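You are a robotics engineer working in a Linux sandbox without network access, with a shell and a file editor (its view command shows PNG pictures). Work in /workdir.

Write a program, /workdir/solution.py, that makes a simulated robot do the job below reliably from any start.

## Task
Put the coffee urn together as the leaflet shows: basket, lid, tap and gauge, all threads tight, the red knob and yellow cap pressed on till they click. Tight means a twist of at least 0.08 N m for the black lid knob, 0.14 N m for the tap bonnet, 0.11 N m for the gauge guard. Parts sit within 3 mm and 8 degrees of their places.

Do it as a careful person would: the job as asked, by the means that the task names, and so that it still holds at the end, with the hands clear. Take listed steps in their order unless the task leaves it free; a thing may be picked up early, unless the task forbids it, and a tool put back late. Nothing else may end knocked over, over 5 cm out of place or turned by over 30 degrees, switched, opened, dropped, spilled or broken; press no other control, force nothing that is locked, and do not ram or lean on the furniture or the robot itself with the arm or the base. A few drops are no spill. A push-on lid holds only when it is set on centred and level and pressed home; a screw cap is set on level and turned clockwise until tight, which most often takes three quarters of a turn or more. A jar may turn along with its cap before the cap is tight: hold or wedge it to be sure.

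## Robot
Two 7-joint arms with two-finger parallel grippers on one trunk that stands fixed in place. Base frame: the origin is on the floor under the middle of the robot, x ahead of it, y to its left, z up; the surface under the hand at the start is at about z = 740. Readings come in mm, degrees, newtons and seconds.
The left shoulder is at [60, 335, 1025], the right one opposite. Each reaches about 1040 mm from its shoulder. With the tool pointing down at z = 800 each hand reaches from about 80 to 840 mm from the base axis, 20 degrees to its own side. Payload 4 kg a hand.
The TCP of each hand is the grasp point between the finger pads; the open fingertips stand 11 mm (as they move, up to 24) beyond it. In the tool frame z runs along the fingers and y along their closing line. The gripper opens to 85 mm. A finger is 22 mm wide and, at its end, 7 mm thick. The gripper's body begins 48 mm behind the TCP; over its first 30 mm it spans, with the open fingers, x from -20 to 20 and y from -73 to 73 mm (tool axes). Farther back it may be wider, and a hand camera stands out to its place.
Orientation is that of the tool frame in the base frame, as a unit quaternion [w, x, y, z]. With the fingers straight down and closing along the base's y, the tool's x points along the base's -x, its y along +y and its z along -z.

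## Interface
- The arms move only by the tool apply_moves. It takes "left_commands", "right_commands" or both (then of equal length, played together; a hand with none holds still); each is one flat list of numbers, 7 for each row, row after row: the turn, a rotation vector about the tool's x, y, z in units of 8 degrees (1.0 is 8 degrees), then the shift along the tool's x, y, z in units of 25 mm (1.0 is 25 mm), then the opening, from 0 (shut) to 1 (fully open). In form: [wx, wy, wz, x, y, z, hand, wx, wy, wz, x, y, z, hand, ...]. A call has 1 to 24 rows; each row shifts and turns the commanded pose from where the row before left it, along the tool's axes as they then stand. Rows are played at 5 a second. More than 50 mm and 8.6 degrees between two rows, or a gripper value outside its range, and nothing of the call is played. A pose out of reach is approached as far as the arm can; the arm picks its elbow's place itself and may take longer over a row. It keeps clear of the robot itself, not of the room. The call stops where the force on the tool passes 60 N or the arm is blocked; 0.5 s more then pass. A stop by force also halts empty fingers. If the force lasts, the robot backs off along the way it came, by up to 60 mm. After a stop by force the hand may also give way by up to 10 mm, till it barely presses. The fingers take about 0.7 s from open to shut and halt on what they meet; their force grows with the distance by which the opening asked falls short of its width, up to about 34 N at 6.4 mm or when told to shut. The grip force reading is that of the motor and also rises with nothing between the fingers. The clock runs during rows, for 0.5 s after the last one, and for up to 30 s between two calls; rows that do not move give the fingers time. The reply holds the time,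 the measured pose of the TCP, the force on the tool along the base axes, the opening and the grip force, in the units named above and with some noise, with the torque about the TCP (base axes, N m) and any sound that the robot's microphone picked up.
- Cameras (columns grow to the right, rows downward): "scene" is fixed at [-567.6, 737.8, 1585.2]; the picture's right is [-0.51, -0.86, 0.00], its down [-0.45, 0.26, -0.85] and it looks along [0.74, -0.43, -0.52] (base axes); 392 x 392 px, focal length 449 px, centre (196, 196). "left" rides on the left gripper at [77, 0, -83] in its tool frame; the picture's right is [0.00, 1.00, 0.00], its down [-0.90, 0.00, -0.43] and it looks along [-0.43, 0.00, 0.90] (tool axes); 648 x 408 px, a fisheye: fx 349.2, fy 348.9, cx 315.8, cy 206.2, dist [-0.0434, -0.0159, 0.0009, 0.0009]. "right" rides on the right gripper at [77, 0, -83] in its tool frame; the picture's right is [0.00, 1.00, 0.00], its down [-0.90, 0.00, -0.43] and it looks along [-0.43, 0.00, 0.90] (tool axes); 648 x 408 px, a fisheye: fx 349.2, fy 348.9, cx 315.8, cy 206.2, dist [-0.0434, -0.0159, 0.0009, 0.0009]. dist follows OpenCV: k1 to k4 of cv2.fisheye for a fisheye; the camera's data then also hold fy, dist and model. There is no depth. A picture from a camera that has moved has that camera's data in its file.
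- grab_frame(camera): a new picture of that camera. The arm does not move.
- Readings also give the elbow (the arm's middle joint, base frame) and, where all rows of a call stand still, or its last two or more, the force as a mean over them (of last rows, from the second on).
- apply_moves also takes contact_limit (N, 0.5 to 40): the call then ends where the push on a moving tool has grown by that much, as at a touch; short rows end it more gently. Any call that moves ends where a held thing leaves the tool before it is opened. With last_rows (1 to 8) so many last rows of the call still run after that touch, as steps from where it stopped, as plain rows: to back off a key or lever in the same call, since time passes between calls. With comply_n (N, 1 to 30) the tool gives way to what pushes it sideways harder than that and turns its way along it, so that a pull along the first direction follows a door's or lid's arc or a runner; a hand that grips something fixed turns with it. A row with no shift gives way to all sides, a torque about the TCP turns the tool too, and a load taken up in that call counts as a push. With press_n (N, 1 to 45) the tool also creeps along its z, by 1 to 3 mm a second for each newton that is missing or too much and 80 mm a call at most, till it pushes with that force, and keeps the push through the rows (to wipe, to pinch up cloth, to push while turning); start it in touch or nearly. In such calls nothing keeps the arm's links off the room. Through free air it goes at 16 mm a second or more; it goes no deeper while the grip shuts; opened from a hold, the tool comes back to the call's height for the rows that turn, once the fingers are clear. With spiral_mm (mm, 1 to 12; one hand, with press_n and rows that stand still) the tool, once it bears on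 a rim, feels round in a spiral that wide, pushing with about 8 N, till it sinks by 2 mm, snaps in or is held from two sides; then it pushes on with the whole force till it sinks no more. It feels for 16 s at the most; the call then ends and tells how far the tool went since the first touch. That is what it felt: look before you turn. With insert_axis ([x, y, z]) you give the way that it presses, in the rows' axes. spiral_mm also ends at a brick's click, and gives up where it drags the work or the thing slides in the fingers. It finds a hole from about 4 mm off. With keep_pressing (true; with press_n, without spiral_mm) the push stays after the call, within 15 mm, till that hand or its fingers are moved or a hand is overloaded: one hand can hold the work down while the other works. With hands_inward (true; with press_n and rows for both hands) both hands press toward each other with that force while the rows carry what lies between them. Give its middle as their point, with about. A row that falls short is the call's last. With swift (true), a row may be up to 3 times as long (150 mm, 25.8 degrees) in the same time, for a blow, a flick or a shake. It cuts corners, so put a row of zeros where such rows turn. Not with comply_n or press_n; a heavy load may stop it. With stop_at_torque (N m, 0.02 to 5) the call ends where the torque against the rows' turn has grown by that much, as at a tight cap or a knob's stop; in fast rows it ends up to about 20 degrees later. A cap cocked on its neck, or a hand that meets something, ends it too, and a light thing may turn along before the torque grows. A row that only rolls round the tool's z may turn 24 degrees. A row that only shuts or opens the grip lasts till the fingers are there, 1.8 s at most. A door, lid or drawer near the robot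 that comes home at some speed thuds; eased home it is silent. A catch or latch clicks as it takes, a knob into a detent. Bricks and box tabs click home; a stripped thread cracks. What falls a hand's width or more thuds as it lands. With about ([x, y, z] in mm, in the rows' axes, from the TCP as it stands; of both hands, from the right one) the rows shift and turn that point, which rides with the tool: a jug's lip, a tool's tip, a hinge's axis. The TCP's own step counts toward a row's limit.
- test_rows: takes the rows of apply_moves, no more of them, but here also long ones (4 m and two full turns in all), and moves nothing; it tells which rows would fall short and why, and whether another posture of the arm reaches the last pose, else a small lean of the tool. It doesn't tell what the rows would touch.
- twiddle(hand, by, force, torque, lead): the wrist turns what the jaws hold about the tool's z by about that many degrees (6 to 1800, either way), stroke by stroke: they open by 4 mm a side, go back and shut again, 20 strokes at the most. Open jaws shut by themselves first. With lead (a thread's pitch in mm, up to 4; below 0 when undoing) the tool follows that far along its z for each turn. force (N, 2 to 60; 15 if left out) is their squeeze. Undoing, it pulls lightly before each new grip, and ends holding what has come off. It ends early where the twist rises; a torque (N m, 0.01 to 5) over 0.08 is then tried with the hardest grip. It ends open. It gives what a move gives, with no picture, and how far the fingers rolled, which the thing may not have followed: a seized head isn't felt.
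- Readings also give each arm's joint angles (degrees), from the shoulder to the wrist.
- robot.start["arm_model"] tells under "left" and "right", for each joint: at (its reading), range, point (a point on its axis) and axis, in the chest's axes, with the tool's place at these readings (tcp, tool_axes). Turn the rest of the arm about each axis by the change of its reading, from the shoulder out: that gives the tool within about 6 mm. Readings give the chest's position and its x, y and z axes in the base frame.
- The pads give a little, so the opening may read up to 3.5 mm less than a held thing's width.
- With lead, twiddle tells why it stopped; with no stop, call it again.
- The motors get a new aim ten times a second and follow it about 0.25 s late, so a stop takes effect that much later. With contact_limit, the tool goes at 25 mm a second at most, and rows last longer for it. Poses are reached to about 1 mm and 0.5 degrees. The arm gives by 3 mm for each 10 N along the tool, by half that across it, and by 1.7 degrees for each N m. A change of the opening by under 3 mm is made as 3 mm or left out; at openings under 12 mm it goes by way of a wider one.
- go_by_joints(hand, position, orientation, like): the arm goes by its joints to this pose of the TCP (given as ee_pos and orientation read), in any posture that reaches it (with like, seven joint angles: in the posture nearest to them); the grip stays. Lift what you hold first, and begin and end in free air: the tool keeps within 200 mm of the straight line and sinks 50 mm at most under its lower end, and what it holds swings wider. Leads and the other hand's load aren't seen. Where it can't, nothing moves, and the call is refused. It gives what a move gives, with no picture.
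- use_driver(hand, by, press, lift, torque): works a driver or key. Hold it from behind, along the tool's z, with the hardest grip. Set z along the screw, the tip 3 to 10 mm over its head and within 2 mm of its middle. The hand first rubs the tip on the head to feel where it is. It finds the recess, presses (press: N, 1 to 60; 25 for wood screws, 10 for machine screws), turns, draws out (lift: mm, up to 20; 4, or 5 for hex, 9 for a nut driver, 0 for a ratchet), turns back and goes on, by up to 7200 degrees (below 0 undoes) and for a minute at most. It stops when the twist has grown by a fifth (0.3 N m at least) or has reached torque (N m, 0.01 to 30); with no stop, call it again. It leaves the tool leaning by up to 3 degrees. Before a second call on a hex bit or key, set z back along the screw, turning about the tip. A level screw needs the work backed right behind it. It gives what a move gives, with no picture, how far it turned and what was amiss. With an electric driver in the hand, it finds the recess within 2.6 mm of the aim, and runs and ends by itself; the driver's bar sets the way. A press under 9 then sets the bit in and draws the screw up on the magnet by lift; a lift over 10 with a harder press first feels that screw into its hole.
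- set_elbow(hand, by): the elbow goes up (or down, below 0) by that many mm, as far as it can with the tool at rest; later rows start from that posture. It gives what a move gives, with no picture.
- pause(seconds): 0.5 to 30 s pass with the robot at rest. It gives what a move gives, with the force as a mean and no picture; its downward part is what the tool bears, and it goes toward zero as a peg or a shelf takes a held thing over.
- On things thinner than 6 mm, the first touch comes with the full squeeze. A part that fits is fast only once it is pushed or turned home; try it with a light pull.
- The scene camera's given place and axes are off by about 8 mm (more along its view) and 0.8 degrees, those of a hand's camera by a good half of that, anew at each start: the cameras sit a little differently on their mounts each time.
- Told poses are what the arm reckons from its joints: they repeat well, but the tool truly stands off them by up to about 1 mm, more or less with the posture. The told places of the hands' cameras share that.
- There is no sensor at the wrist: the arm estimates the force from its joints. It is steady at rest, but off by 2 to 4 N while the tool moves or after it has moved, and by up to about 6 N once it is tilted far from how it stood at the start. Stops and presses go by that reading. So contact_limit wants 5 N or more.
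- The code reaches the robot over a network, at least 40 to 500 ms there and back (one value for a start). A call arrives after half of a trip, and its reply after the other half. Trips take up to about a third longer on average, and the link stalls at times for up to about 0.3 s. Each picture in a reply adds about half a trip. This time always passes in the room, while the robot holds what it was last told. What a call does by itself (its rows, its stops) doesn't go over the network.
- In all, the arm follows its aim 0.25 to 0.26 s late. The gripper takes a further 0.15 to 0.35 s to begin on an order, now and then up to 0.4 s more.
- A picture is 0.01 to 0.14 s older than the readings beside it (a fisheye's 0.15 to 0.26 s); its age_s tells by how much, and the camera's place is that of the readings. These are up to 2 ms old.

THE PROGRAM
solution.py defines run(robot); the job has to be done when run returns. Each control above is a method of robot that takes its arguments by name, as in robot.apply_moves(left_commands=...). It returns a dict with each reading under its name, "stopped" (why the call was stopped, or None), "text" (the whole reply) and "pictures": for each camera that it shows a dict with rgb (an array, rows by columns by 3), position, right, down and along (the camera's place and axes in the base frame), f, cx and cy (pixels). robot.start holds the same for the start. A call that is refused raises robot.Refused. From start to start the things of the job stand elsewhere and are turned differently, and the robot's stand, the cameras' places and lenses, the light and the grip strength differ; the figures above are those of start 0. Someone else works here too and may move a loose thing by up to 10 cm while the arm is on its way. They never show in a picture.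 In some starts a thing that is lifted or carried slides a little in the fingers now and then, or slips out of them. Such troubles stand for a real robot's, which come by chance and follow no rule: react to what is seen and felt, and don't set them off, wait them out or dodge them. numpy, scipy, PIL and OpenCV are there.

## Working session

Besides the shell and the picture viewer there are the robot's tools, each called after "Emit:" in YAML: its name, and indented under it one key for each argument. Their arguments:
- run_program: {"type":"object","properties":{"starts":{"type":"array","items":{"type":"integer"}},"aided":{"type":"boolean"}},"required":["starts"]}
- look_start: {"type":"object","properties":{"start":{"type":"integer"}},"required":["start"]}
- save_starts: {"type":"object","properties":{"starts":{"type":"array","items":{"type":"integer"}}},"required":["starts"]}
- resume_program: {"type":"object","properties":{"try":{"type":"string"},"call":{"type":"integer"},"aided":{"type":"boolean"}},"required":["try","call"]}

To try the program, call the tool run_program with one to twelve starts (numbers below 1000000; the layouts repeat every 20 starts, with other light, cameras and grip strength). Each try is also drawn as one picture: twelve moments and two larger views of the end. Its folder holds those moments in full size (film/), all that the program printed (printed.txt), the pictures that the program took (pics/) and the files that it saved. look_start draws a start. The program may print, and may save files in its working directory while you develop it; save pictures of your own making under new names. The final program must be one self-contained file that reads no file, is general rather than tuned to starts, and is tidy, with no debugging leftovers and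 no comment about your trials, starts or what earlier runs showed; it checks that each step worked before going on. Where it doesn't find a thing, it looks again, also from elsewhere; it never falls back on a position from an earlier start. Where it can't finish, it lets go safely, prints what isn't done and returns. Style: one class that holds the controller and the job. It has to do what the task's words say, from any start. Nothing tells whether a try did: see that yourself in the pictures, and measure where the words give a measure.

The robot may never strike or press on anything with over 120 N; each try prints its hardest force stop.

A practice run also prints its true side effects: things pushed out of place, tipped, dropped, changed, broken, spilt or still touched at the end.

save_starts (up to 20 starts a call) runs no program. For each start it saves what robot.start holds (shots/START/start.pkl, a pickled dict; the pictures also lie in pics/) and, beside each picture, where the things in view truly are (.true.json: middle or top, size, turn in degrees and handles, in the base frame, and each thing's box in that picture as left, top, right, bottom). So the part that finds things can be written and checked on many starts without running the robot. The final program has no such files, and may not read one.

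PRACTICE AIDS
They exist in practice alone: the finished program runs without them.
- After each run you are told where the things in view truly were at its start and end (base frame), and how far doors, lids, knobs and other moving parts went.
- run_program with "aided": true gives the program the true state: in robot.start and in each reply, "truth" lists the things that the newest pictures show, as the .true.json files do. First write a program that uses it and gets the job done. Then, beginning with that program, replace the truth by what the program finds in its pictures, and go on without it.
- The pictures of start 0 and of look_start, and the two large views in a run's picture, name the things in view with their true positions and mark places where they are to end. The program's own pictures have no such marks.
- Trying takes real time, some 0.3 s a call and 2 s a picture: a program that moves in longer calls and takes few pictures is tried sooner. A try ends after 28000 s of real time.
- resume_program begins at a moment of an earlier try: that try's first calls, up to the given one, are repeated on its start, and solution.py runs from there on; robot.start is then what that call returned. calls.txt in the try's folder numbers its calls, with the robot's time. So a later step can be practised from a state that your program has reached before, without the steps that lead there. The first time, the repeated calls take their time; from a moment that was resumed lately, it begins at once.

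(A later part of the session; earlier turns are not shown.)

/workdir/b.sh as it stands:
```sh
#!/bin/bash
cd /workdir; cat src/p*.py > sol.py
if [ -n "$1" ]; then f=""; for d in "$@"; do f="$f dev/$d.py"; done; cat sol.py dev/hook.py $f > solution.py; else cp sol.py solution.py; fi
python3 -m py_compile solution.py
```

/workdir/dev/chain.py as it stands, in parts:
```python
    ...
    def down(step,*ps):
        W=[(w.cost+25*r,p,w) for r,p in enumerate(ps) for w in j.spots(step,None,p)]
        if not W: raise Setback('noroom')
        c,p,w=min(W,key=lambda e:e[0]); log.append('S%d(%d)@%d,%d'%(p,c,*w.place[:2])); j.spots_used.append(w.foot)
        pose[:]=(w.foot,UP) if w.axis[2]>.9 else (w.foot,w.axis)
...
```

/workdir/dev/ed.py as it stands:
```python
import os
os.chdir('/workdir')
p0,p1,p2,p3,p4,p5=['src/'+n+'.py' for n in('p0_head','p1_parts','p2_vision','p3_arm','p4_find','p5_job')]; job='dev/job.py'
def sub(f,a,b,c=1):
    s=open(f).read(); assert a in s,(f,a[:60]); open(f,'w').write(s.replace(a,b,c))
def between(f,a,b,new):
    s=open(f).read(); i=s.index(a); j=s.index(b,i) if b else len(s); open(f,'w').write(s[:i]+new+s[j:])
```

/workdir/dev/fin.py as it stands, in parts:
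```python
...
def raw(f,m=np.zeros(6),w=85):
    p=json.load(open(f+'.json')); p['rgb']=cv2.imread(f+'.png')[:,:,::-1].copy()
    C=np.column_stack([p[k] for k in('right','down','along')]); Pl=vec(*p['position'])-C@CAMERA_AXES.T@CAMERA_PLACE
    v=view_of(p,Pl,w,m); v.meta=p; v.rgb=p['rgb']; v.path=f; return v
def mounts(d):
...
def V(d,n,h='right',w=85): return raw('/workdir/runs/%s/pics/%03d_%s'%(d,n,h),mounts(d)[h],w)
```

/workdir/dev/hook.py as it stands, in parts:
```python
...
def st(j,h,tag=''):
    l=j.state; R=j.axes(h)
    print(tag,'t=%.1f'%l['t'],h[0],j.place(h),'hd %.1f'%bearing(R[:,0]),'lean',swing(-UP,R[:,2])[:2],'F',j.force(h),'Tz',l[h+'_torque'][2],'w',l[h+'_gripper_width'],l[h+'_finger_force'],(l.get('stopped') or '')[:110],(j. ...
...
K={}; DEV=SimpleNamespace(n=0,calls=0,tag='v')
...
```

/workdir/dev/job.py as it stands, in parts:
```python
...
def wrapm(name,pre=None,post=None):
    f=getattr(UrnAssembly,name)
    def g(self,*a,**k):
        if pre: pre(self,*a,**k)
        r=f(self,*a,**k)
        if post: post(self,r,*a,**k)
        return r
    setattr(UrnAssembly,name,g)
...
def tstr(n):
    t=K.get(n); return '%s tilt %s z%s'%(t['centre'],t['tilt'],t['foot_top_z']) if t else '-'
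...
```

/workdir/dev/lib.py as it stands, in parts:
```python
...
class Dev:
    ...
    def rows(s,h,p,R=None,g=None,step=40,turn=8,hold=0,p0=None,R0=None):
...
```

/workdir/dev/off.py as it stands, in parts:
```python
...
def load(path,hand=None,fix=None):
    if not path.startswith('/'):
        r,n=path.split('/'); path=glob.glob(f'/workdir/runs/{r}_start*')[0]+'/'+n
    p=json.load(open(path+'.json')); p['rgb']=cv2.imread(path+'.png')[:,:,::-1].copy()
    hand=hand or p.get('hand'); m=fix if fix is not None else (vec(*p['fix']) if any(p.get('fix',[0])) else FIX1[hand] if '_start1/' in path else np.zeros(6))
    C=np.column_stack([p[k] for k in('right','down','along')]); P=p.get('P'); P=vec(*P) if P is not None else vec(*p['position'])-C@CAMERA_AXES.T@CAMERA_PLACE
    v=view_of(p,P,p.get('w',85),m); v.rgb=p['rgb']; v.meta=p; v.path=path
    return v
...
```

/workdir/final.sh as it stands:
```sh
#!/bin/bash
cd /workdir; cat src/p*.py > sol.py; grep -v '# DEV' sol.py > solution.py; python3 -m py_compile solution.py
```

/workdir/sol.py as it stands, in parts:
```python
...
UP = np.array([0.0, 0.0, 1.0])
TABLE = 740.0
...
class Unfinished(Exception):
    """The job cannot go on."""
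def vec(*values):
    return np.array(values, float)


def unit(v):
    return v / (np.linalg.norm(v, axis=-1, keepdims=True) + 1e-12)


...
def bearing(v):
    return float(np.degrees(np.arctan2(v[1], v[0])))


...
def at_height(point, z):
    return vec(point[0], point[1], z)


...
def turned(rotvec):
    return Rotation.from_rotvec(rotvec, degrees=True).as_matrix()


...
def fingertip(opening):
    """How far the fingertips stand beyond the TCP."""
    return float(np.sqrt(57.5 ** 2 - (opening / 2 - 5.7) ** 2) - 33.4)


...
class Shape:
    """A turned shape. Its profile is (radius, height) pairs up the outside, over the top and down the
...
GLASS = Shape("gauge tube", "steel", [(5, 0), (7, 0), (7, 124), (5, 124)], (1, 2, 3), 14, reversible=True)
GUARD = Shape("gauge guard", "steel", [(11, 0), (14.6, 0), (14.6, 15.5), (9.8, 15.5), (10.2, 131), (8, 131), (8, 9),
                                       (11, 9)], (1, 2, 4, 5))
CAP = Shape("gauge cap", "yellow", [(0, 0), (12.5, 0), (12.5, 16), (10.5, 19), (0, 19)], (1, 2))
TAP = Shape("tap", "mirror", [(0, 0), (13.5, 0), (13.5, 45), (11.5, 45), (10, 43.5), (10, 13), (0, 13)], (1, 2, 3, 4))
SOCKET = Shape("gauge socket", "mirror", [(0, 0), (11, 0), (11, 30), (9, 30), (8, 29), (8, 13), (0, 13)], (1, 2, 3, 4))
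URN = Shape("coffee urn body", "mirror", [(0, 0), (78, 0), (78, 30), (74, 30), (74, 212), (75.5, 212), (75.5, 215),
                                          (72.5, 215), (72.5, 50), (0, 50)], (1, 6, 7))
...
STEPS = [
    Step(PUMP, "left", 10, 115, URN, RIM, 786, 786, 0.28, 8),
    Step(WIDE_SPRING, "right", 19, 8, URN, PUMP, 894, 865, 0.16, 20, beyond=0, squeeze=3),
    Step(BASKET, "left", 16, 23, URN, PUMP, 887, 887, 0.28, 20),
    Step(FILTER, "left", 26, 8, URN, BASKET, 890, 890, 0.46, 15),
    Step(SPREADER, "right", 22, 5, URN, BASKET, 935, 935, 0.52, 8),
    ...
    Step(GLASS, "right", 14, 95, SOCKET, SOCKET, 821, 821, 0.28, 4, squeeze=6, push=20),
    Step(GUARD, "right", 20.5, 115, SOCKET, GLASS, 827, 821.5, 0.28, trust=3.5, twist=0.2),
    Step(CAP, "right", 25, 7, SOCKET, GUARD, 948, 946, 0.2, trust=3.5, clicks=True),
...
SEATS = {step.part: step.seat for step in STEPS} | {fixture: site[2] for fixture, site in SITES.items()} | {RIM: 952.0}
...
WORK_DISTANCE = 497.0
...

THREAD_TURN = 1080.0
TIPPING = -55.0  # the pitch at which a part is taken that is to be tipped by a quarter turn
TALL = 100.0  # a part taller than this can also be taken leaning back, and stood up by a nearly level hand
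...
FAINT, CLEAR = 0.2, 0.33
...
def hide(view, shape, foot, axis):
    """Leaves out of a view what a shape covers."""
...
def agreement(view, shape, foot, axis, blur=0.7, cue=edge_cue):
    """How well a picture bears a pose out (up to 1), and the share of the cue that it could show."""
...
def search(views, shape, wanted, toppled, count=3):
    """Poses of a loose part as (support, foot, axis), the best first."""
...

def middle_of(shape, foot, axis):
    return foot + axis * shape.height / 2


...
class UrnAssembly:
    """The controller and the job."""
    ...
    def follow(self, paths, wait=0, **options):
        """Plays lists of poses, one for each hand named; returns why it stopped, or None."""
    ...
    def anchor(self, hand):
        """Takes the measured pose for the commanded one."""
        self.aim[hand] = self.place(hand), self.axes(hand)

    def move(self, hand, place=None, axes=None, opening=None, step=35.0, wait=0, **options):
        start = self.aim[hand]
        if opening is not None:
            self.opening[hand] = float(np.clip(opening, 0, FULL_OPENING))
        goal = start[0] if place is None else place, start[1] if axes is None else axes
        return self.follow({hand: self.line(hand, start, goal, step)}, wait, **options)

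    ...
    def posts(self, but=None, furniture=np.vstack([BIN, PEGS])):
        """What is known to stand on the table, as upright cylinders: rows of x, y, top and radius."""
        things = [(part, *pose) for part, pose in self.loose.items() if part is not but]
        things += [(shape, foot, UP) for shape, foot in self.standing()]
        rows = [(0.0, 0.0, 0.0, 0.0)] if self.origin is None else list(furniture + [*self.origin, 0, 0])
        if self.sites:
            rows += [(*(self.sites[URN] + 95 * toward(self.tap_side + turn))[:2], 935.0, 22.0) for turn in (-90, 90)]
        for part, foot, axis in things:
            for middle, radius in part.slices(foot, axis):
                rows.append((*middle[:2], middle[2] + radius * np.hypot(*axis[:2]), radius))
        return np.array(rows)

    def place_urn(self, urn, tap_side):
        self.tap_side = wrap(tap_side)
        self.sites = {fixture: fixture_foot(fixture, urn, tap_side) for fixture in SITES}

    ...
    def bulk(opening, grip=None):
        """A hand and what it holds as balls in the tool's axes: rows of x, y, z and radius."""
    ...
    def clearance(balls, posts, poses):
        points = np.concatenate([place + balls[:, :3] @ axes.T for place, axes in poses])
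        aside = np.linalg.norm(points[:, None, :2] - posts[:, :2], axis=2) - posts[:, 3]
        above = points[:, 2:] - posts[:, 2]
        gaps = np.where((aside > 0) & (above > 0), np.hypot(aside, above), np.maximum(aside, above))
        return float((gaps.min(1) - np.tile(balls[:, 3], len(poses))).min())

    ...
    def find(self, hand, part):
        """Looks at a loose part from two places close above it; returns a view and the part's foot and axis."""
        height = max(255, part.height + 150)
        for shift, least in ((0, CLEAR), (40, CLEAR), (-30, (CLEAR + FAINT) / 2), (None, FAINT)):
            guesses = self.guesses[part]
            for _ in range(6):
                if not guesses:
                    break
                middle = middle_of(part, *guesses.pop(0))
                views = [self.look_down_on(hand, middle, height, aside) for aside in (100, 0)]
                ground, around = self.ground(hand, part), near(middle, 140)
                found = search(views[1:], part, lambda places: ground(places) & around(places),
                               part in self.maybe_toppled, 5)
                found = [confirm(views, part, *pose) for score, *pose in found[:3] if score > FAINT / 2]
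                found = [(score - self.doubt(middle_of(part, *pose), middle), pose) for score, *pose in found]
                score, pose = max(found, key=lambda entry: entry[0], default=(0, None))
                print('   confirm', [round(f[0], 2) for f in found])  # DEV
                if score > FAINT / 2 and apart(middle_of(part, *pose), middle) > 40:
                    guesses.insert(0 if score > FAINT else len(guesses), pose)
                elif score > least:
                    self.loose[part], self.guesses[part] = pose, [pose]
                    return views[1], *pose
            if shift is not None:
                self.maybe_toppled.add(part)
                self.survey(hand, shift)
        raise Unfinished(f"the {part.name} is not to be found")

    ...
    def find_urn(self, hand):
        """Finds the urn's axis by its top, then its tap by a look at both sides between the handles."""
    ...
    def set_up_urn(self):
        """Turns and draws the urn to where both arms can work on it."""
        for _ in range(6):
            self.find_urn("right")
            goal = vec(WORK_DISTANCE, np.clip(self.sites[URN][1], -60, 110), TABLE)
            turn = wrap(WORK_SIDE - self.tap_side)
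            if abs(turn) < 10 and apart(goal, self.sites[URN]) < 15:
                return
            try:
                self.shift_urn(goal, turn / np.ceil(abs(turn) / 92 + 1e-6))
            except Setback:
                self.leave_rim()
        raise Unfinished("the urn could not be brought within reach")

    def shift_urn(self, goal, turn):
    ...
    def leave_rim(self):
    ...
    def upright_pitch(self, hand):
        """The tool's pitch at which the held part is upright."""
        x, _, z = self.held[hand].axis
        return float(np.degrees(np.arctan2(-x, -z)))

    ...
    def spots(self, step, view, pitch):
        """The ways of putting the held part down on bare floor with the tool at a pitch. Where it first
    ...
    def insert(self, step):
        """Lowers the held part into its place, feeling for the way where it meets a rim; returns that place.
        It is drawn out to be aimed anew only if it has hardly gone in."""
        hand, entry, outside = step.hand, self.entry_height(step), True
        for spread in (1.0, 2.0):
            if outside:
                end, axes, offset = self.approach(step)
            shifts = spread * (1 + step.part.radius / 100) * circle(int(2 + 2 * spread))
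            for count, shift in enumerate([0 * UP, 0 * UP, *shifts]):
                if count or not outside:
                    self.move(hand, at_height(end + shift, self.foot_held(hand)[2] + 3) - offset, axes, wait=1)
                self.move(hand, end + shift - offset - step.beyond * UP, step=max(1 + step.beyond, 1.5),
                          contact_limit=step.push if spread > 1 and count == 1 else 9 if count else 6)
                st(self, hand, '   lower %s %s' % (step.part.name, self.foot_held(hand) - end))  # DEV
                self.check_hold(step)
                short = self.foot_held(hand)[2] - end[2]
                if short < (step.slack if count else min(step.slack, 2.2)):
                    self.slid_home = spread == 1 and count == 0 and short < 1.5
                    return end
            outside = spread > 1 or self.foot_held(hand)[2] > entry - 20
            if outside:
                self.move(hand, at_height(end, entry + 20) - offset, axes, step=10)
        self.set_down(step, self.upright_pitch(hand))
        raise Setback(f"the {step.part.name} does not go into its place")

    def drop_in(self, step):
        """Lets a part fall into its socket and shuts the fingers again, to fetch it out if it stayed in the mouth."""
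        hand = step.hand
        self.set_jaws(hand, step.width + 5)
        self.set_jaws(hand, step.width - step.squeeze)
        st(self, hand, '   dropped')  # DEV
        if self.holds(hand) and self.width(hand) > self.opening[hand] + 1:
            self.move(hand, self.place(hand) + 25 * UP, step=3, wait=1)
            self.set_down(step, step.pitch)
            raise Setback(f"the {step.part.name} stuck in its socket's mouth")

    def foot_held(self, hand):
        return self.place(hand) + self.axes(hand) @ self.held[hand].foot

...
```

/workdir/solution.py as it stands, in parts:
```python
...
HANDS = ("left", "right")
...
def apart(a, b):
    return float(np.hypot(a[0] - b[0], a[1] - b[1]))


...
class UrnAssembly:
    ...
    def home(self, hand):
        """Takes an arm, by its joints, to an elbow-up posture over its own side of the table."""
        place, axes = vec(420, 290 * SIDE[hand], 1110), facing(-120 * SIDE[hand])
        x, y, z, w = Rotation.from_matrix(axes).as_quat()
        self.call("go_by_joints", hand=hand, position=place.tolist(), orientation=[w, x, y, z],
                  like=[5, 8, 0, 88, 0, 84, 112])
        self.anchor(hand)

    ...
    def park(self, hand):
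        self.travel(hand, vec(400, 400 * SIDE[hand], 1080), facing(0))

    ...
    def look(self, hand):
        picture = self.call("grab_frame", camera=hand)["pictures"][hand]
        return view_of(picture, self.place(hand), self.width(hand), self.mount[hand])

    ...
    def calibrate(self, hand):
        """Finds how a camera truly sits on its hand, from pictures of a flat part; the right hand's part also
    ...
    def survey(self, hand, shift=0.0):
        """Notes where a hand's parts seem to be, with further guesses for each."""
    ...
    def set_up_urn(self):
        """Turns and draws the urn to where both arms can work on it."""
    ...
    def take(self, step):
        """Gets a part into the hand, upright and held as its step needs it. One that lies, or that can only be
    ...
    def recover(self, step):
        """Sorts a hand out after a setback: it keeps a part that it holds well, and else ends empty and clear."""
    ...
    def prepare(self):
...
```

```bash
cd /workdir; PYTHONPATH=dev:$PYTHONPATH python3 - <<'EOF'
from ed import *
sub(p1,'''CAP = Shape("gauge cap", "yellow", [(0, 0), (12.5, 0), (12.5, 16), (10.5, 19), (0, 19)], (1, 2))
''','''CAP = Shape("gauge cap", "yellow", [(0, 0), (6, 0), (6, 5), (12.5, 5), (12.5, 16), (10.5, 19), (0, 19)], (3, 4))
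PLUG = Shape("gauge cap's plug", "yellow", [(0, 0), (6, 0), (6, 7), (0, 7)], (1, 2))
''')
sub(p1,'''821.5, 0.28, trust=3.5, twist=0.2)''','''821.5, 0.28, push=16, trust=3.5, twist=0.2)''')
sub(p1,'''THREAD_TURN = 1080.0
''','''GLASS_BERTH = 45.0  # kept round the bare glass, which a light touch knocks out of its socket
THREAD_TURN = 1080.0
''')
sub(p2,'''def middle_of(shape, foot, axis):''','''def cap_way_up(view, foot, axis):
    """The pose of a cap that stands on an end. Only its plug, showing on top, tells that it is upside down."""
    base = min(foot, foot + axis * CAP.height, key=lambda end: end[2])
    plug = base + (CAP.height - PLUG.height) * UP
    score = max(agreement(view, PLUG, plug + vec(x, y, 0), UP)[0] for x in range(-2, 3) for y in range(-2, 3))
    return (base + CAP.height * UP, -UP) if score > CLEAR else (base, UP)


def middle_of(shape, foot, axis):''')
sub(p4,'''                elif score > least:
''','''                elif score > least:
                    if part is CAP and abs(pose[1][2]) > 0.9:
                        pose = cap_way_up(views[1], *pose)
''')
sub(p3,'''        for part, foot, axis in things:
''','''        if self.fitted and self.fitted[-1].part is GLASS:
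            rows.append((*self.sites[SOCKET][:2], SEATS[GLASS] + GLASS.height + 15, GLASS.radius + GLASS_BERTH))
        for part, foot, axis in things:
''')
sub(p5,'''        """Turns and draws the urn to where both arms can work on it."""
        for _ in range(6):
            self.find_urn("right")
            goal = vec(WORK_DISTANCE, np.clip(self.sites[URN][1], -60, 110), TABLE)
            turn''','''        """Turns and draws the urn to where both arms can work on it, in the lane in which it first stands."""
        self.find_urn("right")
        goal = vec(WORK_DISTANCE, np.clip(self.sites[URN][1], -60, 110), TABLE)
        for _ in range(6):
            turn''')
sub(p5,'''                self.leave_rim()
        raise Unfinished("the urn could''','''                self.leave_rim()
            self.find_urn("right")
        raise Unfinished("the urn could''')
sub(p5,'''            if outside:
                self.move(hand, at_height(end, entry + 20) - offset, axes, step=10)
''','''            if outside:
                self.move(hand, at_height(end, entry + 20) - offset, axes, step=10)
            elif step.part is GUARD:
                self.move(hand, at_height(end, self.foot_held(hand)[2] + 3) - offset, axes, wait=1)
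                self.work_down(hand)
''')
sub(p5,'''    def drop_in(self, step):''','''    def work_down(self, hand):
        """Turns a part that binds to and fro while pressing on it."""
        place, axes = self.aim[hand]
        angles = 30 * np.sin(np.linspace(0, 2 * np.pi, 25)[1:])
        self.follow({hand: [(place, axes @ turned([0, 0, angle])) for angle in angles]}, press_n=12)
        self.anchor(hand)

    def drop_in(self, step):''')
EOF
./final.sh; awk 'length>120' solution.py; cp solution.py tmp/cand_054.py; cp tmp/final_053.py solution.py
cat > tmp/chk.py <<'EOF'
from fin import *
import sol,sys
def srt(d): return sorted((f[:-4] for f in glob.glob('/workdir/runs/%s/pics/*right.png'%d)),key=lambda f:int(os.path.basename(f).split('_')[0]))
OLD=Shape("gauge cap", "yellow", [(0, 0), (12.5, 0), (12.5, 16), (10.5, 19), (0, 19)], (1, 2))
for s in (250,251,254,255,257,258,259,260):
    d='053_start%d'%s; fs=srt(d)[-5:]; m=mounts(d)['right']; v=raw(fs[3],m,25); o=[]
    for sh in (OLD,CAP):
        fit=lambda sl:agreement(v,sh,v.place+v.axes@vec(0,0,fingertip(25)+7+sl),UP,1.2)[0]
        kept=max(fit(x) for x in(-1,0,1)); sc,sl=max((fit(x),x) for x in range(12)); o.append('kept %.2f best %.2f slide %d %s'%(kept,sc,sl,'ADOPT' if sc>max(1.8*kept,.27) else '     '))
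    w=raw(fs[1],m,35); f=search([w],CAP,lambda p:p[...,0]>0,True,3)[0]
    print(s,o,'find %.2f'%f[0],f[2].round(1),cap_way_up(w,*f[1:])[1])
for n in (800,860,919,779):
    w=V('053_start252',n,w=40); f=search([w],CAP,lambda p:p[...,0]>0,True,3)[0]; print(n,'%.2f'%f[0],f[1:],cap_way_up(w,*f[1:]))
EOF
cat > tmp/chk2.py <<'EOF'
from fin import *
import sol,re
def srt(d): return sorted((f[:-4] for f in glob.glob('/workdir/runs/%s/pics/*right.png'%d)),key=lambda f:int(os.path.basename(f).split('_')[0]))
S={s.part:s for s in STEPS}
for s,org,urn,tap in ((253,(565,-276),(498,-5),-28),(251,(665,-176),(498,85),-31),(257,(615,-276),(496,-28),-30),(260,(565,-126),(498,112),-32),(258,(629,-222),(493,-4),-33)):
    d='053_start%d'%s; m=mounts(d)['right']
    c=[f for f in srt(d) if abs(json.load(open(f+'.json'))['position'][0]-640)<6 and abs(json.load(open(f+'.json'))['position'][2]-1150)<6]
    if not c: print(s,'none'); continue
    for berth in (-100,45):
        sol.GLASS_BERTH=berth
        v=raw(c[-1],m,20); j=UrnAssembly.__new__(UrnAssembly); j.origin=vec(*org); j.loose={}; j.left_there=[]; j.fitted=STEPS[:14]; j.first_spots={}; j.spots_used=[]; j.place_urn(vec(*urn,TABLE),tap)
        g=SimpleNamespace(part=GUARD,foot=vec(-84.65,0,53.11),axis=unit(vec(np.cos(np.radians(25)),0,-np.sin(np.radians(25)))),width=19.6); j.held={'right':g,'left':None}
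        hide(v,GUARD,v.place+v.axes@g.foot,v.axes@g.axis)
        ways=sorted(j.spots(S[GUARD],v,j.upright_pitch('right')),key=lambda w:w.cost); gl=np.array([(*j.sites[SOCKET][:2],945,7)])
        print(s,berth,round(j.upright_pitch('right')),len(ways),[(round(w.cost),w.foot[:2].tolist(),round(bearing(w.axes[:,0])),round(j.clearance(j.bulk(36),gl,[(w.place-b*w.axes[:,2],w.axes) for b in (0,45)]))) for w in ways[:3]])
EOF
(PYTHONPATH=dev:$PYTHONPATH timeout 100 python3 tmp/chk.py > tmp/o1.txt 2>&1 &  PYTHONPATH=dev:$PYTHONPATH timeout 100 python3 tmp/chk2.py; wait); cat tmp/o1.txt
```

```text
253 -100 -65 99 [(4, [660.0, -156.0], 17, 0), (4, [680.0, -431.0], -9, 209), (4, [680.0, -181.0], 14, 28)]
253 45 -65 77 [(4, [680.0, -431.0], -9, 209), (4, [700.0, -431.0], -9, 202), (4, [700.0, -406.0], -6, 190)]
251 -100 -65 71 [(0, [660.0, -156.0], 17, 86), (0, [680.0, -181.0], 14, 110), (0, [680.0, -156.0], 16, 91)]
251 45 -65 71 [(0, [660.0, -156.0], 17, 86), (0, [680.0, -181.0], 14, 110), (0, [680.0, -156.0], 16, 91)]
257 -100 -65 77 [(5, [640.0, -256.0], 8, 54), (6, [740.0, -331.0], 0, 113), (6, [740.0, -356.0], -2, 126)]
257 45 -65 55 [(6, [740.0, -331.0], 0, 113), (6, [740.0, -356.0], -2, 126), (6, [740.0, -306.0], 2, 99)]
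260 -100 -65 78 [(4, [680.0, -281.0], 5, 217), (4, [680.0, -256.0], 7, 197), (4, [680.0, -231.0], 10, 177)]
260 45 -65 75 [(4, [680.0, -281.0], 5, 217), (4, [680.0, -256.0], 7, 197), (4, [680.0, -231.0], 10, 177)]
258 -100 -65 74 [(1, [660.0, -202.0], 12, 40), (1, [660.0, -227.0], 10, 59), (1, [640.0, -202.0], 13, 34)]
258 45 -65 56 [(1, [660.0, -227.0], 10, 59), (6, [660.0, -252.0], 8, 78), (7, [660.0, -202.0], 12, 40)]
250 ['kept 0.14 best 0.14 slide 0      ', 'kept 0.32 best 0.32 slide 1      '] find 0.86 [0. 0. 1.] [0. 0. 1.]
251 ['kept 0.12 best 0.15 slide 2      ', 'kept 0.23 best 0.39 slide 3      '] find 0.78 [0. 0. 1.] [0. 0. 1.]
254 ['kept 0.18 best 0.18 slide 0      ', 'kept 0.36 best 0.36 slide 0      '] find 0.76 [0. 0. 1.] [0. 0. 1.]
255 ['kept 0.12 best 0.12 slide 1      ', 'kept 0.16 best 0.20 slide 2      '] find 0.76 [0. 0. 1.] [0. 0. 1.]
257 ['kept 0.19 best 0.19 slide 0      ', 'kept 0.44 best 0.44 slide 1      '] find 0.85 [0. 0. 1.] [0. 0. 1.]
258 ['kept 0.13 best 0.13 slide 1      ', 'kept 0.27 best 0.31 slide 2      '] find 0.83 [0. 0. 1.] [0. 0. 1.]
259 ['kept 0.19 best 0.19 slide 1      ', 'kept 0.39 best 0.40 slide 2      '] find 0.85 [0. 0. 1.] [0. 0. 1.]
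260 ['kept 0.16 best 0.16 slide 1      ', 'kept 0.35 best 0.39 slide 2      '] find 0.87 [0. 0. 1.] [0. 0. 1.]
800 0.60 (array([ 621.89, -193.19,  745.  ]), array([0., 0., 1.])) (array([ 621.89, -193.19,  764.  ]), array([-0., -0., -1.]))
860 0.72 (array([ 679.27, -347.99,  740.  ]), array([0., 0., 1.])) (array([ 679.27, -347.99,  759.  ]), array([-0., -0., -1.]))
919 0.74 (array([ 599.6 , -198.58,  745.  ]), array([0., 0., 1.])) (array([ 599.6 , -198.58,  764.  ]), array([-0., -0., -1.]))
779 0.72 (array([ 315.32, -455.12,  740.  ]), array([0., 0., 1.])) (array([ 315.32, -455.12,  740.  ]), array([0., 0., 1.]))
```

```bash
cd /workdir; cat > dev/eshort.py <<'EOF'
class Out(BaseException): pass
def run(robot):
    j=UrnAssembly(robot); h='right'; S={s.part:s for s in STEPS}
    if not robot.start.get('truth'): return j.run()
    for t in robot.start['truth']: K[t['name']]=t
    u=K['coffee urn body']['centre']; is_=lambda x,y:apart(u,(x,y))<5
    def limit(j,*a,**k):
        if j.state['t']>590: raise Out()
    wrapm('call',limit)
    try:
        if is_(567,-45):
            j.prepare(); print('>> urn',j.sites[URN],j.tap_side,tstr('coffee urn body'))
        else:
            for k in HANDS: j.home(k)
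            j.calibrate(h); j.park(h); j.park('left')
            if is_(498,-39) or is_(692,4) or is_(547,-28):
                j.set_up_urn(); j.survey(h)
                if is_(692,4):
                    def half(j,r,s):
                        if s.part is GUARD:
                            end,axes,off=r; j.move(h,end+62*UP-off,step=4,contact_limit=6); st(j,h,'>> half'); j.work_down(h); st(j,h,'>> worked %s'%(j.foot_held(h)-end))
                    wrapm('approach',post=half)
                for s in STEPS[12:]: j.fit(s)
            else:
                j.find_urn(h); j.survey(h)
                f=UrnAssembly.find; n=[0]
                def lie(j,hand,part):
                    v,foot,axis=f(j,hand,part); n[0]+=1; print('>> find',n[0],foot,axis,'t',j.state['t'])
                    return (v,foot+axis*part.height,-axis) if n[0]<3 else (v,foot,axis)
                UrnAssembly.find=lie
                for _ in range(4):
                    try: j.take(S[CAP]); print('>> taken'); j.look(h); break
                    except Setback as e: print('>> setback',e); j.recover(S[CAP])
    except (Setback,Unfinished,Out) as e: print('>> ABORT',repr(e))
    print('END t',j.state['t'],'\n'*2500)
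EOF
./b.sh _res job eshort
```

```text
(no output)
```

Emit:
run_program:
  starts: [253,213,256,257,261,252,250,260]
  aided: true

```text
start 253: the program ran to its end; ended at 452 s after 246 calls; force stops 0; side effects: none; picture: runs/054_start253/film.png
truly, at the start (base frame, mm): coffee urn body middle [498.0, -39.0, 847.0], turned -3.0 degrees; pump tube middle [554.0, 188.0, 827.0], turned -92.0 degrees; wide basket spring middle [475.0, -241.0, 756.0], turned -90.0 degrees; coffee basket middle [375.0, 219.0, 769.0], turned -92.0 degrees; mesh filter middle [368.0, 355.0, 756.0], turned 85.0 degrees; water spreader middle [565.0, -276.0, 753.0], turned -90.0 degrees; urn lid middle [537.0, 331.0, 766.0], turned -92.0 degrees; seat cup middle [365.0, -241.0, 754.0], turned -90.0 degrees; tap stem middle [365.0, -306.0, 776.0], turned -90.0 degrees; narrow tap spring middle [340.0, -432.0, 755.0], turned -76.0 degrees; gauge seal middle [348.0, -527.0, 744.0], turned -53.0 degrees; gauge tube middle [590.0, -381.0, 807.0], turned -90.0 degrees; black lid knob middle [518.0, -517.0, 754.0], turned 12.0 degrees; tap bonnet middle [440.0, -301.0, 756.0], turned -90.0 degrees; red tap knob middle [435.0, -366.0, 760.0], turned -90.0 degrees; gauge guard middle [512.0, -391.0, 758.0], turned -106.0 degrees
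truly, at the end (base frame, mm): coffee urn body middle [528.0, -22.0, 847.0], turned 61.0 degrees; pump tube middle [554.0, 188.0, 827.0], turned -92.0 degrees; wide basket spring middle [475.0, -241.0, 756.0], turned -90.0 degrees; coffee basket middle [375.0, 219.0, 769.0], turned -92.0 degrees; mesh filter middle [368.0, 355.0, 756.0], turned 85.0 degrees; water spreader middle [565.0, -276.0, 753.0], turned -90.0 degrees; urn lid middle [537.0, 331.0, 766.0], turned -92.0 degrees; seat cup middle [365.0, -241.0, 754.0], turned -90.0 degrees; tap stem middle [365.0, -306.0, 776.0], turned -90.0 degrees; narrow tap spring middle [340.0, -432.0, 755.0], turned -76.0 degrees; gauge seal middle [527.0, -118.0, 816.0], turned -147.0 degrees; gauge tube middle [527.0, -117.0, 883.0], turned -164.0 degrees; black lid knob middle [518.0, -517.0, 754.0], turned 12.0 degrees; tap bonnet middle [440.0, -301.0, 756.0], turned -90.0 degrees; red tap knob middle [435.0, -366.0, 760.0], turned -90.0 degrees; gauge guard middle [526.0, -118.0, 887.0], turned 120.0 degrees

start 213: the program ran to its end; ended at 555 s after 252 calls; force stops 0; side effects: none; picture: runs/054_start213/film.png
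truly, at the start (base frame, mm): coffee urn body middle [498.0, -39.0, 847.0], turned -3.0 degrees; pump tube middle [554.0, 188.0, 827.0], turned -92.0 degrees; wide basket spring middle [475.0, -241.0, 756.0], turned -90.0 degrees; coffee basket middle [375.0, 219.0, 769.0], turned -92.0 degrees; mesh filter middle [368.0, 355.0, 756.0], turned 85.0 degrees; water spreader middle [565.0, -276.0, 753.0], turned -90.0 degrees; urn lid middle [537.0, 331.0, 766.0], turned -92.0 degrees; seat cup middle [365.0, -241.0, 754.0], turned -90.0 degrees; tap stem middle [365.0, -306.0, 776.0], turned -90.0 degrees; narrow tap spring middle [340.0, -432.0, 755.0], turned -76.0 degrees; gauge seal middle [348.0, -527.0, 744.0], turned -53.0 degrees; gauge tube middle [590.0, -381.0, 807.0], turned -90.0 degrees; black lid knob middle [518.0, -517.0, 754.0], turned 12.0 degrees; tap bonnet middle [440.0, -301.0, 756.0], turned -90.0 degrees; red tap knob middle [435.0, -366.0, 760.0], turned -90.0 degrees; gauge guard middle [512.0, -391.0, 758.0], turned -106.0 degrees
truly, at the end (base frame, mm): coffee urn body middle [525.0, -20.0, 847.0], turned 62.0 degrees; pump tube middle [554.0, 188.0, 827.0], turned -92.0 degrees; wide basket spring middle [475.0, -241.0, 756.0], turned -90.0 degrees; coffee basket middle [375.0, 219.0, 769.0], turned -92.0 degrees; mesh filter middle [368.0, 355.0, 756.0], turned 85.0 degrees; water spreader middle [565.0, -276.0, 753.0], turned -90.0 degrees; urn lid middle [537.0, 331.0, 766.0], turned -92.0 degrees; seat cup middle [365.0, -241.0, 754.0], turned -90.0 degrees; tap stem middle [365.0, -306.0, 776.0], turned -90.0 degrees; narrow tap spring middle [340.0, -432.0, 755.0], turned -76.0 degrees; gauge seal middle [523.0, -116.0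, 816.0], turned -122.0 degrees; gauge tube middle [523.0, -116.0, 883.0], turned -166.0 degrees; black lid knob middle [518.0, -517.0, 754.0], turned 12.0 degrees; tap bonnet middle [440.0, -301.0, 756.0], turned -90.0 degrees; red tap knob middle [435.0, -366.0, 760.0], turned -90.0 degrees; gauge guard middle [524.0, -116.0, 887.0], turned 82.0 degrees

start 256: the program ran to its end; ended at 468 s after 240 calls; force stops 0; side effects: none; picture: runs/054_start256/film.png
truly, at the start (base frame, mm): coffee urn body middle [692.0, 4.0, 847.0], turned 94.0 degrees; pump tube middle [732.0, 224.0, 827.0], turned -91.0 degrees; wide basket spring middle [625.0, -191.0, 756.0], turned -90.0 degrees; coffee basket middle [552.0, 252.0, 769.0], turned -91.0 degrees; mesh filter middle [550.0, 396.0, 756.0], turned -91.0 degrees; water spreader middle [715.0, -226.0, 753.0], turned -90.0 degrees; urn lid middle [713.0, 367.0, 766.0], turned -91.0 degrees; seat cup middle [515.0, -191.0, 754.0], turned -90.0 degrees; tap stem middle [515.0, -256.0, 776.0], turned -90.0 degrees; narrow tap spring middle [472.0, -397.0, 755.0], turned -109.0 degrees; gauge seal middle [521.0, -421.0, 749.0], turned -102.0 degrees; gauge tube middle [740.0, -331.0, 807.0], turned -90.0 degrees; black lid knob middle [687.0, -354.0, 759.0], turned -139.0 degrees; tap bonnet middle [590.0, -251.0, 756.0], turned -90.0 degrees; red tap knob middle [585.0, -316.0, 760.0], turned -90.0 degrees; gauge guard middle [740.0, -391.0, 810.0], turned -90.0 degrees
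truly, at the end (base frame, mm): coffee urn body middle [526.0, -16.0, 847.0], turned 62.0 degrees; pump tube middle [732.0, 224.0, 827.0], turned -91.0 degrees; wide basket spring middle [625.0, -191.0, 756.0], turned -90.0 degrees; coffee basket middle [552.0, 252.0, 769.0], turned -91.0 degrees; mesh filter middle [550.0, 396.0, 756.0], turned -91.0 degrees; water spreader middle [715.0, -226.0, 753.0], turned -90.0 degrees; urn lid middle [713.0, 367.0, 766.0], turned -91.0 degrees; seat cup middle [515.0, -191.0, 754.0], turned -90.0 degrees; tap stem middle [515.0, -256.0, 776.0], turned -90.0 degrees; narrow tap spring middle [472.0, -397.0, 755.0], turned -109.0 degrees; gauge seal middle [525.0, -112.0, 816.0], turned -114.0 degrees; gauge tube middle [525.0, -111.0, 883.0], turned -114.0 degrees; black lid knob middle [687.0, -354.0, 759.0], turned -139.0 degrees; tap bonnet middle [590.0, -251.0, 756.0], turned -90.0 degrees; red tap knob middle [585.0, -316.0, 760.0], turned -90.0 degrees; gauge guard middle [525.0, -112.0, 887.0], turned -156.0 degrees

start 257: the program ran to its end; ended at 580 s after 282 calls; force stops 0; side effects: none; picture: runs/054_start257/film.png
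truly, at the start (base frame, mm): coffee urn body middle [547.0, -28.0, 847.0], turned -97.0 degrees; pump tube middle [606.0, 186.0, 827.0], turned -90.0 degrees; wide basket spring middle [525.0, -241.0, 756.0], turned -90.0 degrees; coffee basket middle [426.0, 211.0, 769.0], turned -90.0 degrees; mesh filter middle [421.0, 355.0, 756.0], turned -90.0 degrees; water spreader middle [615.0, -276.0, 753.0], turned -90.0 degrees; urn lid middle [584.0, 329.0, 766.0], turned -90.0 degrees; seat cup middle [415.0, -241.0, 754.0], turned -90.0 degrees; tap stem middle [415.0, -306.0, 776.0], turned -90.0 degrees; narrow tap spring middle [435.0, -528.0, 750.0], turned 124.0 degrees; gauge seal middle [370.0, -517.0, 744.0], turned -124.0 degrees; gauge tube middle [640.0, -381.0, 807.0], turned -90.0 degrees; black lid knob middle [578.0, -525.0, 754.0], turned 52.0 degrees; tap bonnet middle [490.0, -301.0, 756.0], turned -90.0 degrees; red tap knob middle [485.0, -366.0, 760.0], turned -90.0 degrees; gauge guard middle [592.0, -451.0, 758.0], turned -18.0 degrees
truly, at the end (base frame, mm): coffee urn body middle [529.0, -50.0, 847.0], turned 60.0 degrees; pump tube middle [606.0, 186.0, 827.0], turned -90.0 degrees; wide basket spring middle [525.0, -241.0, 756.0], turned -90.0 degrees; coffee basket middle [426.0, 211.0, 769.0], turned -90.0 degrees; mesh filter middle [421.0, 355.0, 756.0], turned -90.0 degrees; water spreader middle [615.0, -276.0, 753.0], turned -90.0 degrees; urn lid middle [584.0, 329.0, 766.0], turned -90.0 degrees; seat cup middle [415.0, -241.0, 754.0], turned -90.0 degrees; tap stem middle [415.0, -306.0, 776.0], turned -90.0 degrees; narrow tap spring middle [435.0, -528.0, 750.0], turned 124.0 degrees; gauge seal middle [524.0, -146.0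, 816.0], turned -149.0 degrees; gauge tube middle [524.0, -146.0, 883.0], turned -166.0 degrees; black lid knob middle [578.0, -525.0, 754.0], turned 52.0 degrees; tap bonnet middle [490.0, -301.0, 756.0], turned -90.0 degrees; red tap knob middle [485.0, -366.0, 760.0], turned -90.0 degrees; gauge guard middle [525.0, -146.0, 887.0], turned 125.0 degrees

start 261: the program ran to its end; ended at 273 s after 132 calls; force stops 0; side effects: none; picture: runs/054_start261/film.png
truly, at the start (base frame, mm): coffee urn body middle [567.0, -45.0, 847.0], turned -100.0 degrees; pump tube middle [655.0, 190.0, 827.0], turned -89.0 degrees; wide basket spring middle [525.0, -241.0, 756.0], turned -90.0 degrees; coffee basket middle [475.0, 211.0, 769.0], turned -89.0 degrees; mesh filter middle [467.0, 355.0, 756.0], turned -89.0 degrees; water spreader middle [615.0, -276.0, 753.0], turned -90.0 degrees; urn lid middle [650.0, 322.0, 766.0], turned -13.0 degrees; seat cup middle [415.0, -241.0, 754.0], turned -90.0 degrees; tap stem middle [415.0, -306.0, 776.0], turned -90.0 degrees; narrow tap spring middle [459.0, -526.0, 750.0], turned -123.0 degrees; gauge seal middle [439.0, -398.0, 749.0], turned -156.0 degrees; gauge tube middle [640.0, -381.0, 807.0], turned -90.0 degrees; black lid knob middle [556.0, -458.0, 759.0], turned 20.0 degrees; tap bonnet middle [490.0, -301.0, 756.0], turned -90.0 degrees; red tap knob middle [485.0, -366.0, 760.0], turned -90.0 degrees; gauge guard middle [613.0, -437.0, 810.0], turned -172.0 degrees
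truly, at the end (base frame, mm): coffee urn body middle [527.0, -68.0, 847.0], turned 59.0 degrees; pump tube middle [655.0, 190.0, 827.0], turned -89.0 degrees; wide basket spring middle [525.0, -241.0, 756.0], turned -90.0 degrees; coffee basket middle [475.0, 211.0, 769.0], turned -89.0 degrees; mesh filter middle [467.0, 355.0, 756.0], turned -89.0 degrees; water spreader middle [615.0, -276.0, 753.0], turned -90.0 degrees; urn lid middle [650.0, 322.0, 766.0], turned -13.0 degrees; seat cup middle [415.0, -241.0, 754.0], turned -90.0 degrees; tap stem middle [415.0, -306.0, 776.0], turned -90.0 degrees; narrow tap spring middle [459.0, -526.0, 750.0], turned -123.0 degrees; gauge seal middle [439.0, -398.0, 749.0], turned -156.0 degrees; gauge tube middle [640.0, -381.0, 807.0], turned -90.0 degrees; black lid knob middle [556.0, -458.0, 759.0], turned 20.0 degrees; tap bonnet middle [490.0, -301.0, 756.0], turned -90.0 degrees; red tap knob middle [485.0, -366.0, 760.0], turned -90.0 degrees; gauge guard middle [613.0, -437.0, 810.0], turned -172.0 degrees

start 252: the program ran to its end; ended at 201 s after 113 calls; force stops 0; side effects: cu top is still touched; picture: runs/054_start252/film.png
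truly, at the start (base frame, mm): coffee urn body middle [433.0, 5.0, 847.0], turned -99.0 degrees; pump tube middle [594.0, 244.0, 827.0], turned -92.0 degrees; wide basket spring middle [475.0, -191.0, 756.0], turned -90.0 degrees; coffee basket middle [415.0, 276.0, 769.0], turned -92.0 degrees; mesh filter middle [416.0, 420.0, 756.0], turned -92.0 degrees; water spreader middle [565.0, -226.0, 753.0], turned -90.0 degrees; urn lid middle [586.0, 376.0, 766.0], turned 86.0 degrees; seat cup middle [365.0, -191.0, 754.0], turned -90.0 degrees; tap stem middle [365.0, -256.0, 776.0], turned -90.0 degrees; narrow tap spring middle [321.0, -333.0, 755.0], turned -149.0 degrees; gauge seal middle [450.0, -472.0, 744.0], turned -21.0 degrees; gauge tube middle [590.0, -331.0, 807.0], turned -90.0 degrees; black lid knob middle [515.0, -346.0, 759.0], turned -10.0 degrees; tap bonnet middle [440.0, -251.0, 756.0], turned -90.0 degrees; red tap knob middle [435.0, -316.0, 760.0], turned -90.0 degrees; gauge guard middle [537.0, -386.0, 758.0], turned 30.0 degrees
truly, at the end (base frame, mm): coffee urn body middle [433.0, 5.0, 847.0], turned -99.0 degrees; pump tube middle [594.0, 244.0, 827.0], turned -92.0 degrees; coffee basket middle [415.0, 276.0, 769.0], turned -92.0 degrees; mesh filter middle [416.0, 420.0, 756.0], turned -92.0 degrees; water spreader middle [565.0, -226.0, 753.0], turned -90.0 degrees; urn lid middle [586.0, 376.0, 766.0], turned 86.0 degrees; seat cup middle [365.0, -191.0, 754.0], turned -90.0 degrees; tap stem middle [365.0, -256.0, 776.0], turned -90.0 degrees; narrow tap spring middle [321.0, -333.0, 755.0], turned -149.0 degrees; gauge seal middle [450.0, -472.0, 744.0], turned -21.0 degrees; gauge tube middle [590.0, -331.0, 807.0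], turned -90.0 degrees; black lid knob middle [515.0, -346.0, 759.0], turned -10.0 degrees; tap bonnet middle [440.0, -251.0, 756.0], turned -90.0 degrees; red tap knob middle [435.0, -316.0, 760.0], turned -90.0 degrees; gauge guard middle [537.0, -386.0, 758.0], turned 30.0 degrees; gauge cap middle [585.0, -98.0, 777.0], turned -158.0 degrees

start 250: the program ran to its end; ended at 268 s after 155 calls; force stops 0; side effects: cu top is still touched; picture: runs/054_start250/film.png
truly, at the start (base frame, mm): coffee urn body middle [649.0, -45.0, 847.0], turned -77.0 degrees; pump tube middle [698.0, 166.0, 827.0], turned -97.0 degrees; wide basket spring middle [625.0, -241.0, 756.0], turned -90.0 degrees; coffee basket middle [522.0, 213.0, 769.0], turned -97.0 degrees; mesh filter middle [535.0, 357.0, 756.0], turned -97.0 degrees; water spreader middle [715.0, -276.0, 753.0], turned -90.0 degrees; urn lid middle [693.0, 311.0, 766.0], turned -97.0 degrees; seat cup middle [515.0, -241.0, 754.0], turned -90.0 degrees; tap stem middle [515.0, -306.0, 776.0], turned -90.0 degrees; narrow tap spring middle [492.0, -529.0, 750.0], turned 53.0 degrees; gauge seal middle [526.0, -403.0, 749.0], turned -117.0 degrees; gauge tube middle [740.0, -381.0, 807.0], turned -90.0 degrees; black lid knob middle [675.0, -471.0, 759.0], turned 24.0 degrees; tap bonnet middle [590.0, -301.0, 756.0], turned -90.0 degrees; red tap knob middle [585.0, -366.0, 760.0], turned -90.0 degrees; gauge guard middle [771.0, -425.0, 810.0], turned -133.0 degrees
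truly, at the end (base frame, mm): coffee urn body middle [649.0, -45.0, 847.0], turned -77.0 degrees; pump tube middle [698.0, 166.0, 827.0], turned -97.0 degrees; wide basket spring middle [625.0, -241.0, 756.0], turned -90.0 degrees; coffee basket middle [522.0, 213.0, 769.0], turned -97.0 degrees; mesh filter middle [535.0, 357.0, 756.0], turned -97.0 degrees; water spreader middle [715.0, -276.0, 753.0], turned -90.0 degrees; urn lid middle [693.0, 311.0, 766.0], turned -97.0 degrees; seat cup middle [515.0, -241.0, 754.0], turned -90.0 degrees; tap stem middle [515.0, -306.0, 776.0], turned -90.0 degrees; narrow tap spring middle [492.0, -529.0, 750.0], turned 53.0 degrees; gauge seal middle [526.0, -403.0, 749.0], turned -117.0 degrees; gauge tube middle [740.0, -381.0, 807.0], turned -90.0 degrees; black lid knob middle [675.0, -471.0, 759.0], turned 24.0 degrees; tap bonnet middle [590.0, -301.0, 756.0], turned -90.0 degrees; red tap knob middle [585.0, -366.0, 760.0], turned -90.0 degrees; gauge guard middle [771.0, -425.0, 810.0], turned -133.0 degrees

start 260: the program ran to its end; ended at 277 s after 156 calls; force stops 0; side effects: cu top is still touched; picture: runs/054_start260/film.png
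truly, at the start (base frame, mm): coffee urn body middle [485.0, 113.0, 847.0], turned -103.0 degrees; pump tube middle [552.0, 340.0, 827.0], turned -92.0 degrees; wide basket spring middle [475.0, -91.0, 756.0], turned -90.0 degrees; coffee basket middle [373.0, 372.0, 769.0], turned -92.0 degrees; mesh filter middle [374.0, 516.0, 756.0], turned -92.0 degrees; water spreader middle [565.0, -126.0, 753.0], turned -90.0 degrees; urn lid middle [536.0, 483.0, 766.0], turned -92.0 degrees; seat cup middle [365.0, -91.0, 754.0], turned -90.0 degrees; tap stem middle [365.0, -156.0, 776.0], turned -90.0 degrees; narrow tap spring middle [419.0, -320.0, 755.0], turned -80.0 degrees; gauge seal middle [374.0, -261.0, 749.0], turned 39.0 degrees; gauge tube middle [590.0, -231.0, 807.0], turned -90.0 degrees; black lid knob middle [614.0, -379.0, 754.0], turned -124.0 degrees; tap bonnet middle [440.0, -151.0, 756.0], turned -90.0 degrees; red tap knob middle [435.0, -216.0, 760.0], turned -90.0 degrees; gauge guard middle [544.0, -407.0, 752.0], turned -58.0 degrees
truly, at the end (base frame, mm): coffee urn body middle [485.0, 113.0, 847.0], turned -103.0 degrees; pump tube middle [552.0, 340.0, 827.0], turned -92.0 degrees; wide basket spring middle [475.0, -91.0, 756.0], turned -90.0 degrees; coffee basket middle [373.0, 372.0, 769.0], turned -92.0 degrees; mesh filter middle [374.0, 516.0, 756.0], turned -92.0 degrees; water spreader middle [565.0, -126.0, 753.0], turned -90.0 degrees; urn lid middle [536.0, 483.0, 766.0], turned -92.0 degrees; seat cup middle [365.0, -91.0, 754.0], turned -90.0 degrees; tap stem middle [365.0, -156.0, 776.0], turned -90.0 degrees; narrow tap spring middle [419.0, -320.0, 755.0], turned -80.0 degrees; gauge seal middle [374.0, -261.0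, 749.0], turned 39.0 degrees; gauge tube middle [590.0, -231.0, 807.0], turned -90.0 degrees; black lid knob middle [614.0, -379.0, 754.0], turned -124.0 degrees; tap bonnet middle [440.0, -151.0, 756.0], turned -90.0 degrees; red tap knob middle [435.0, -216.0, 760.0], turned -90.0 degrees; gauge guard middle [544.0, -407.0, 752.0], turned -58.0 degrees
```

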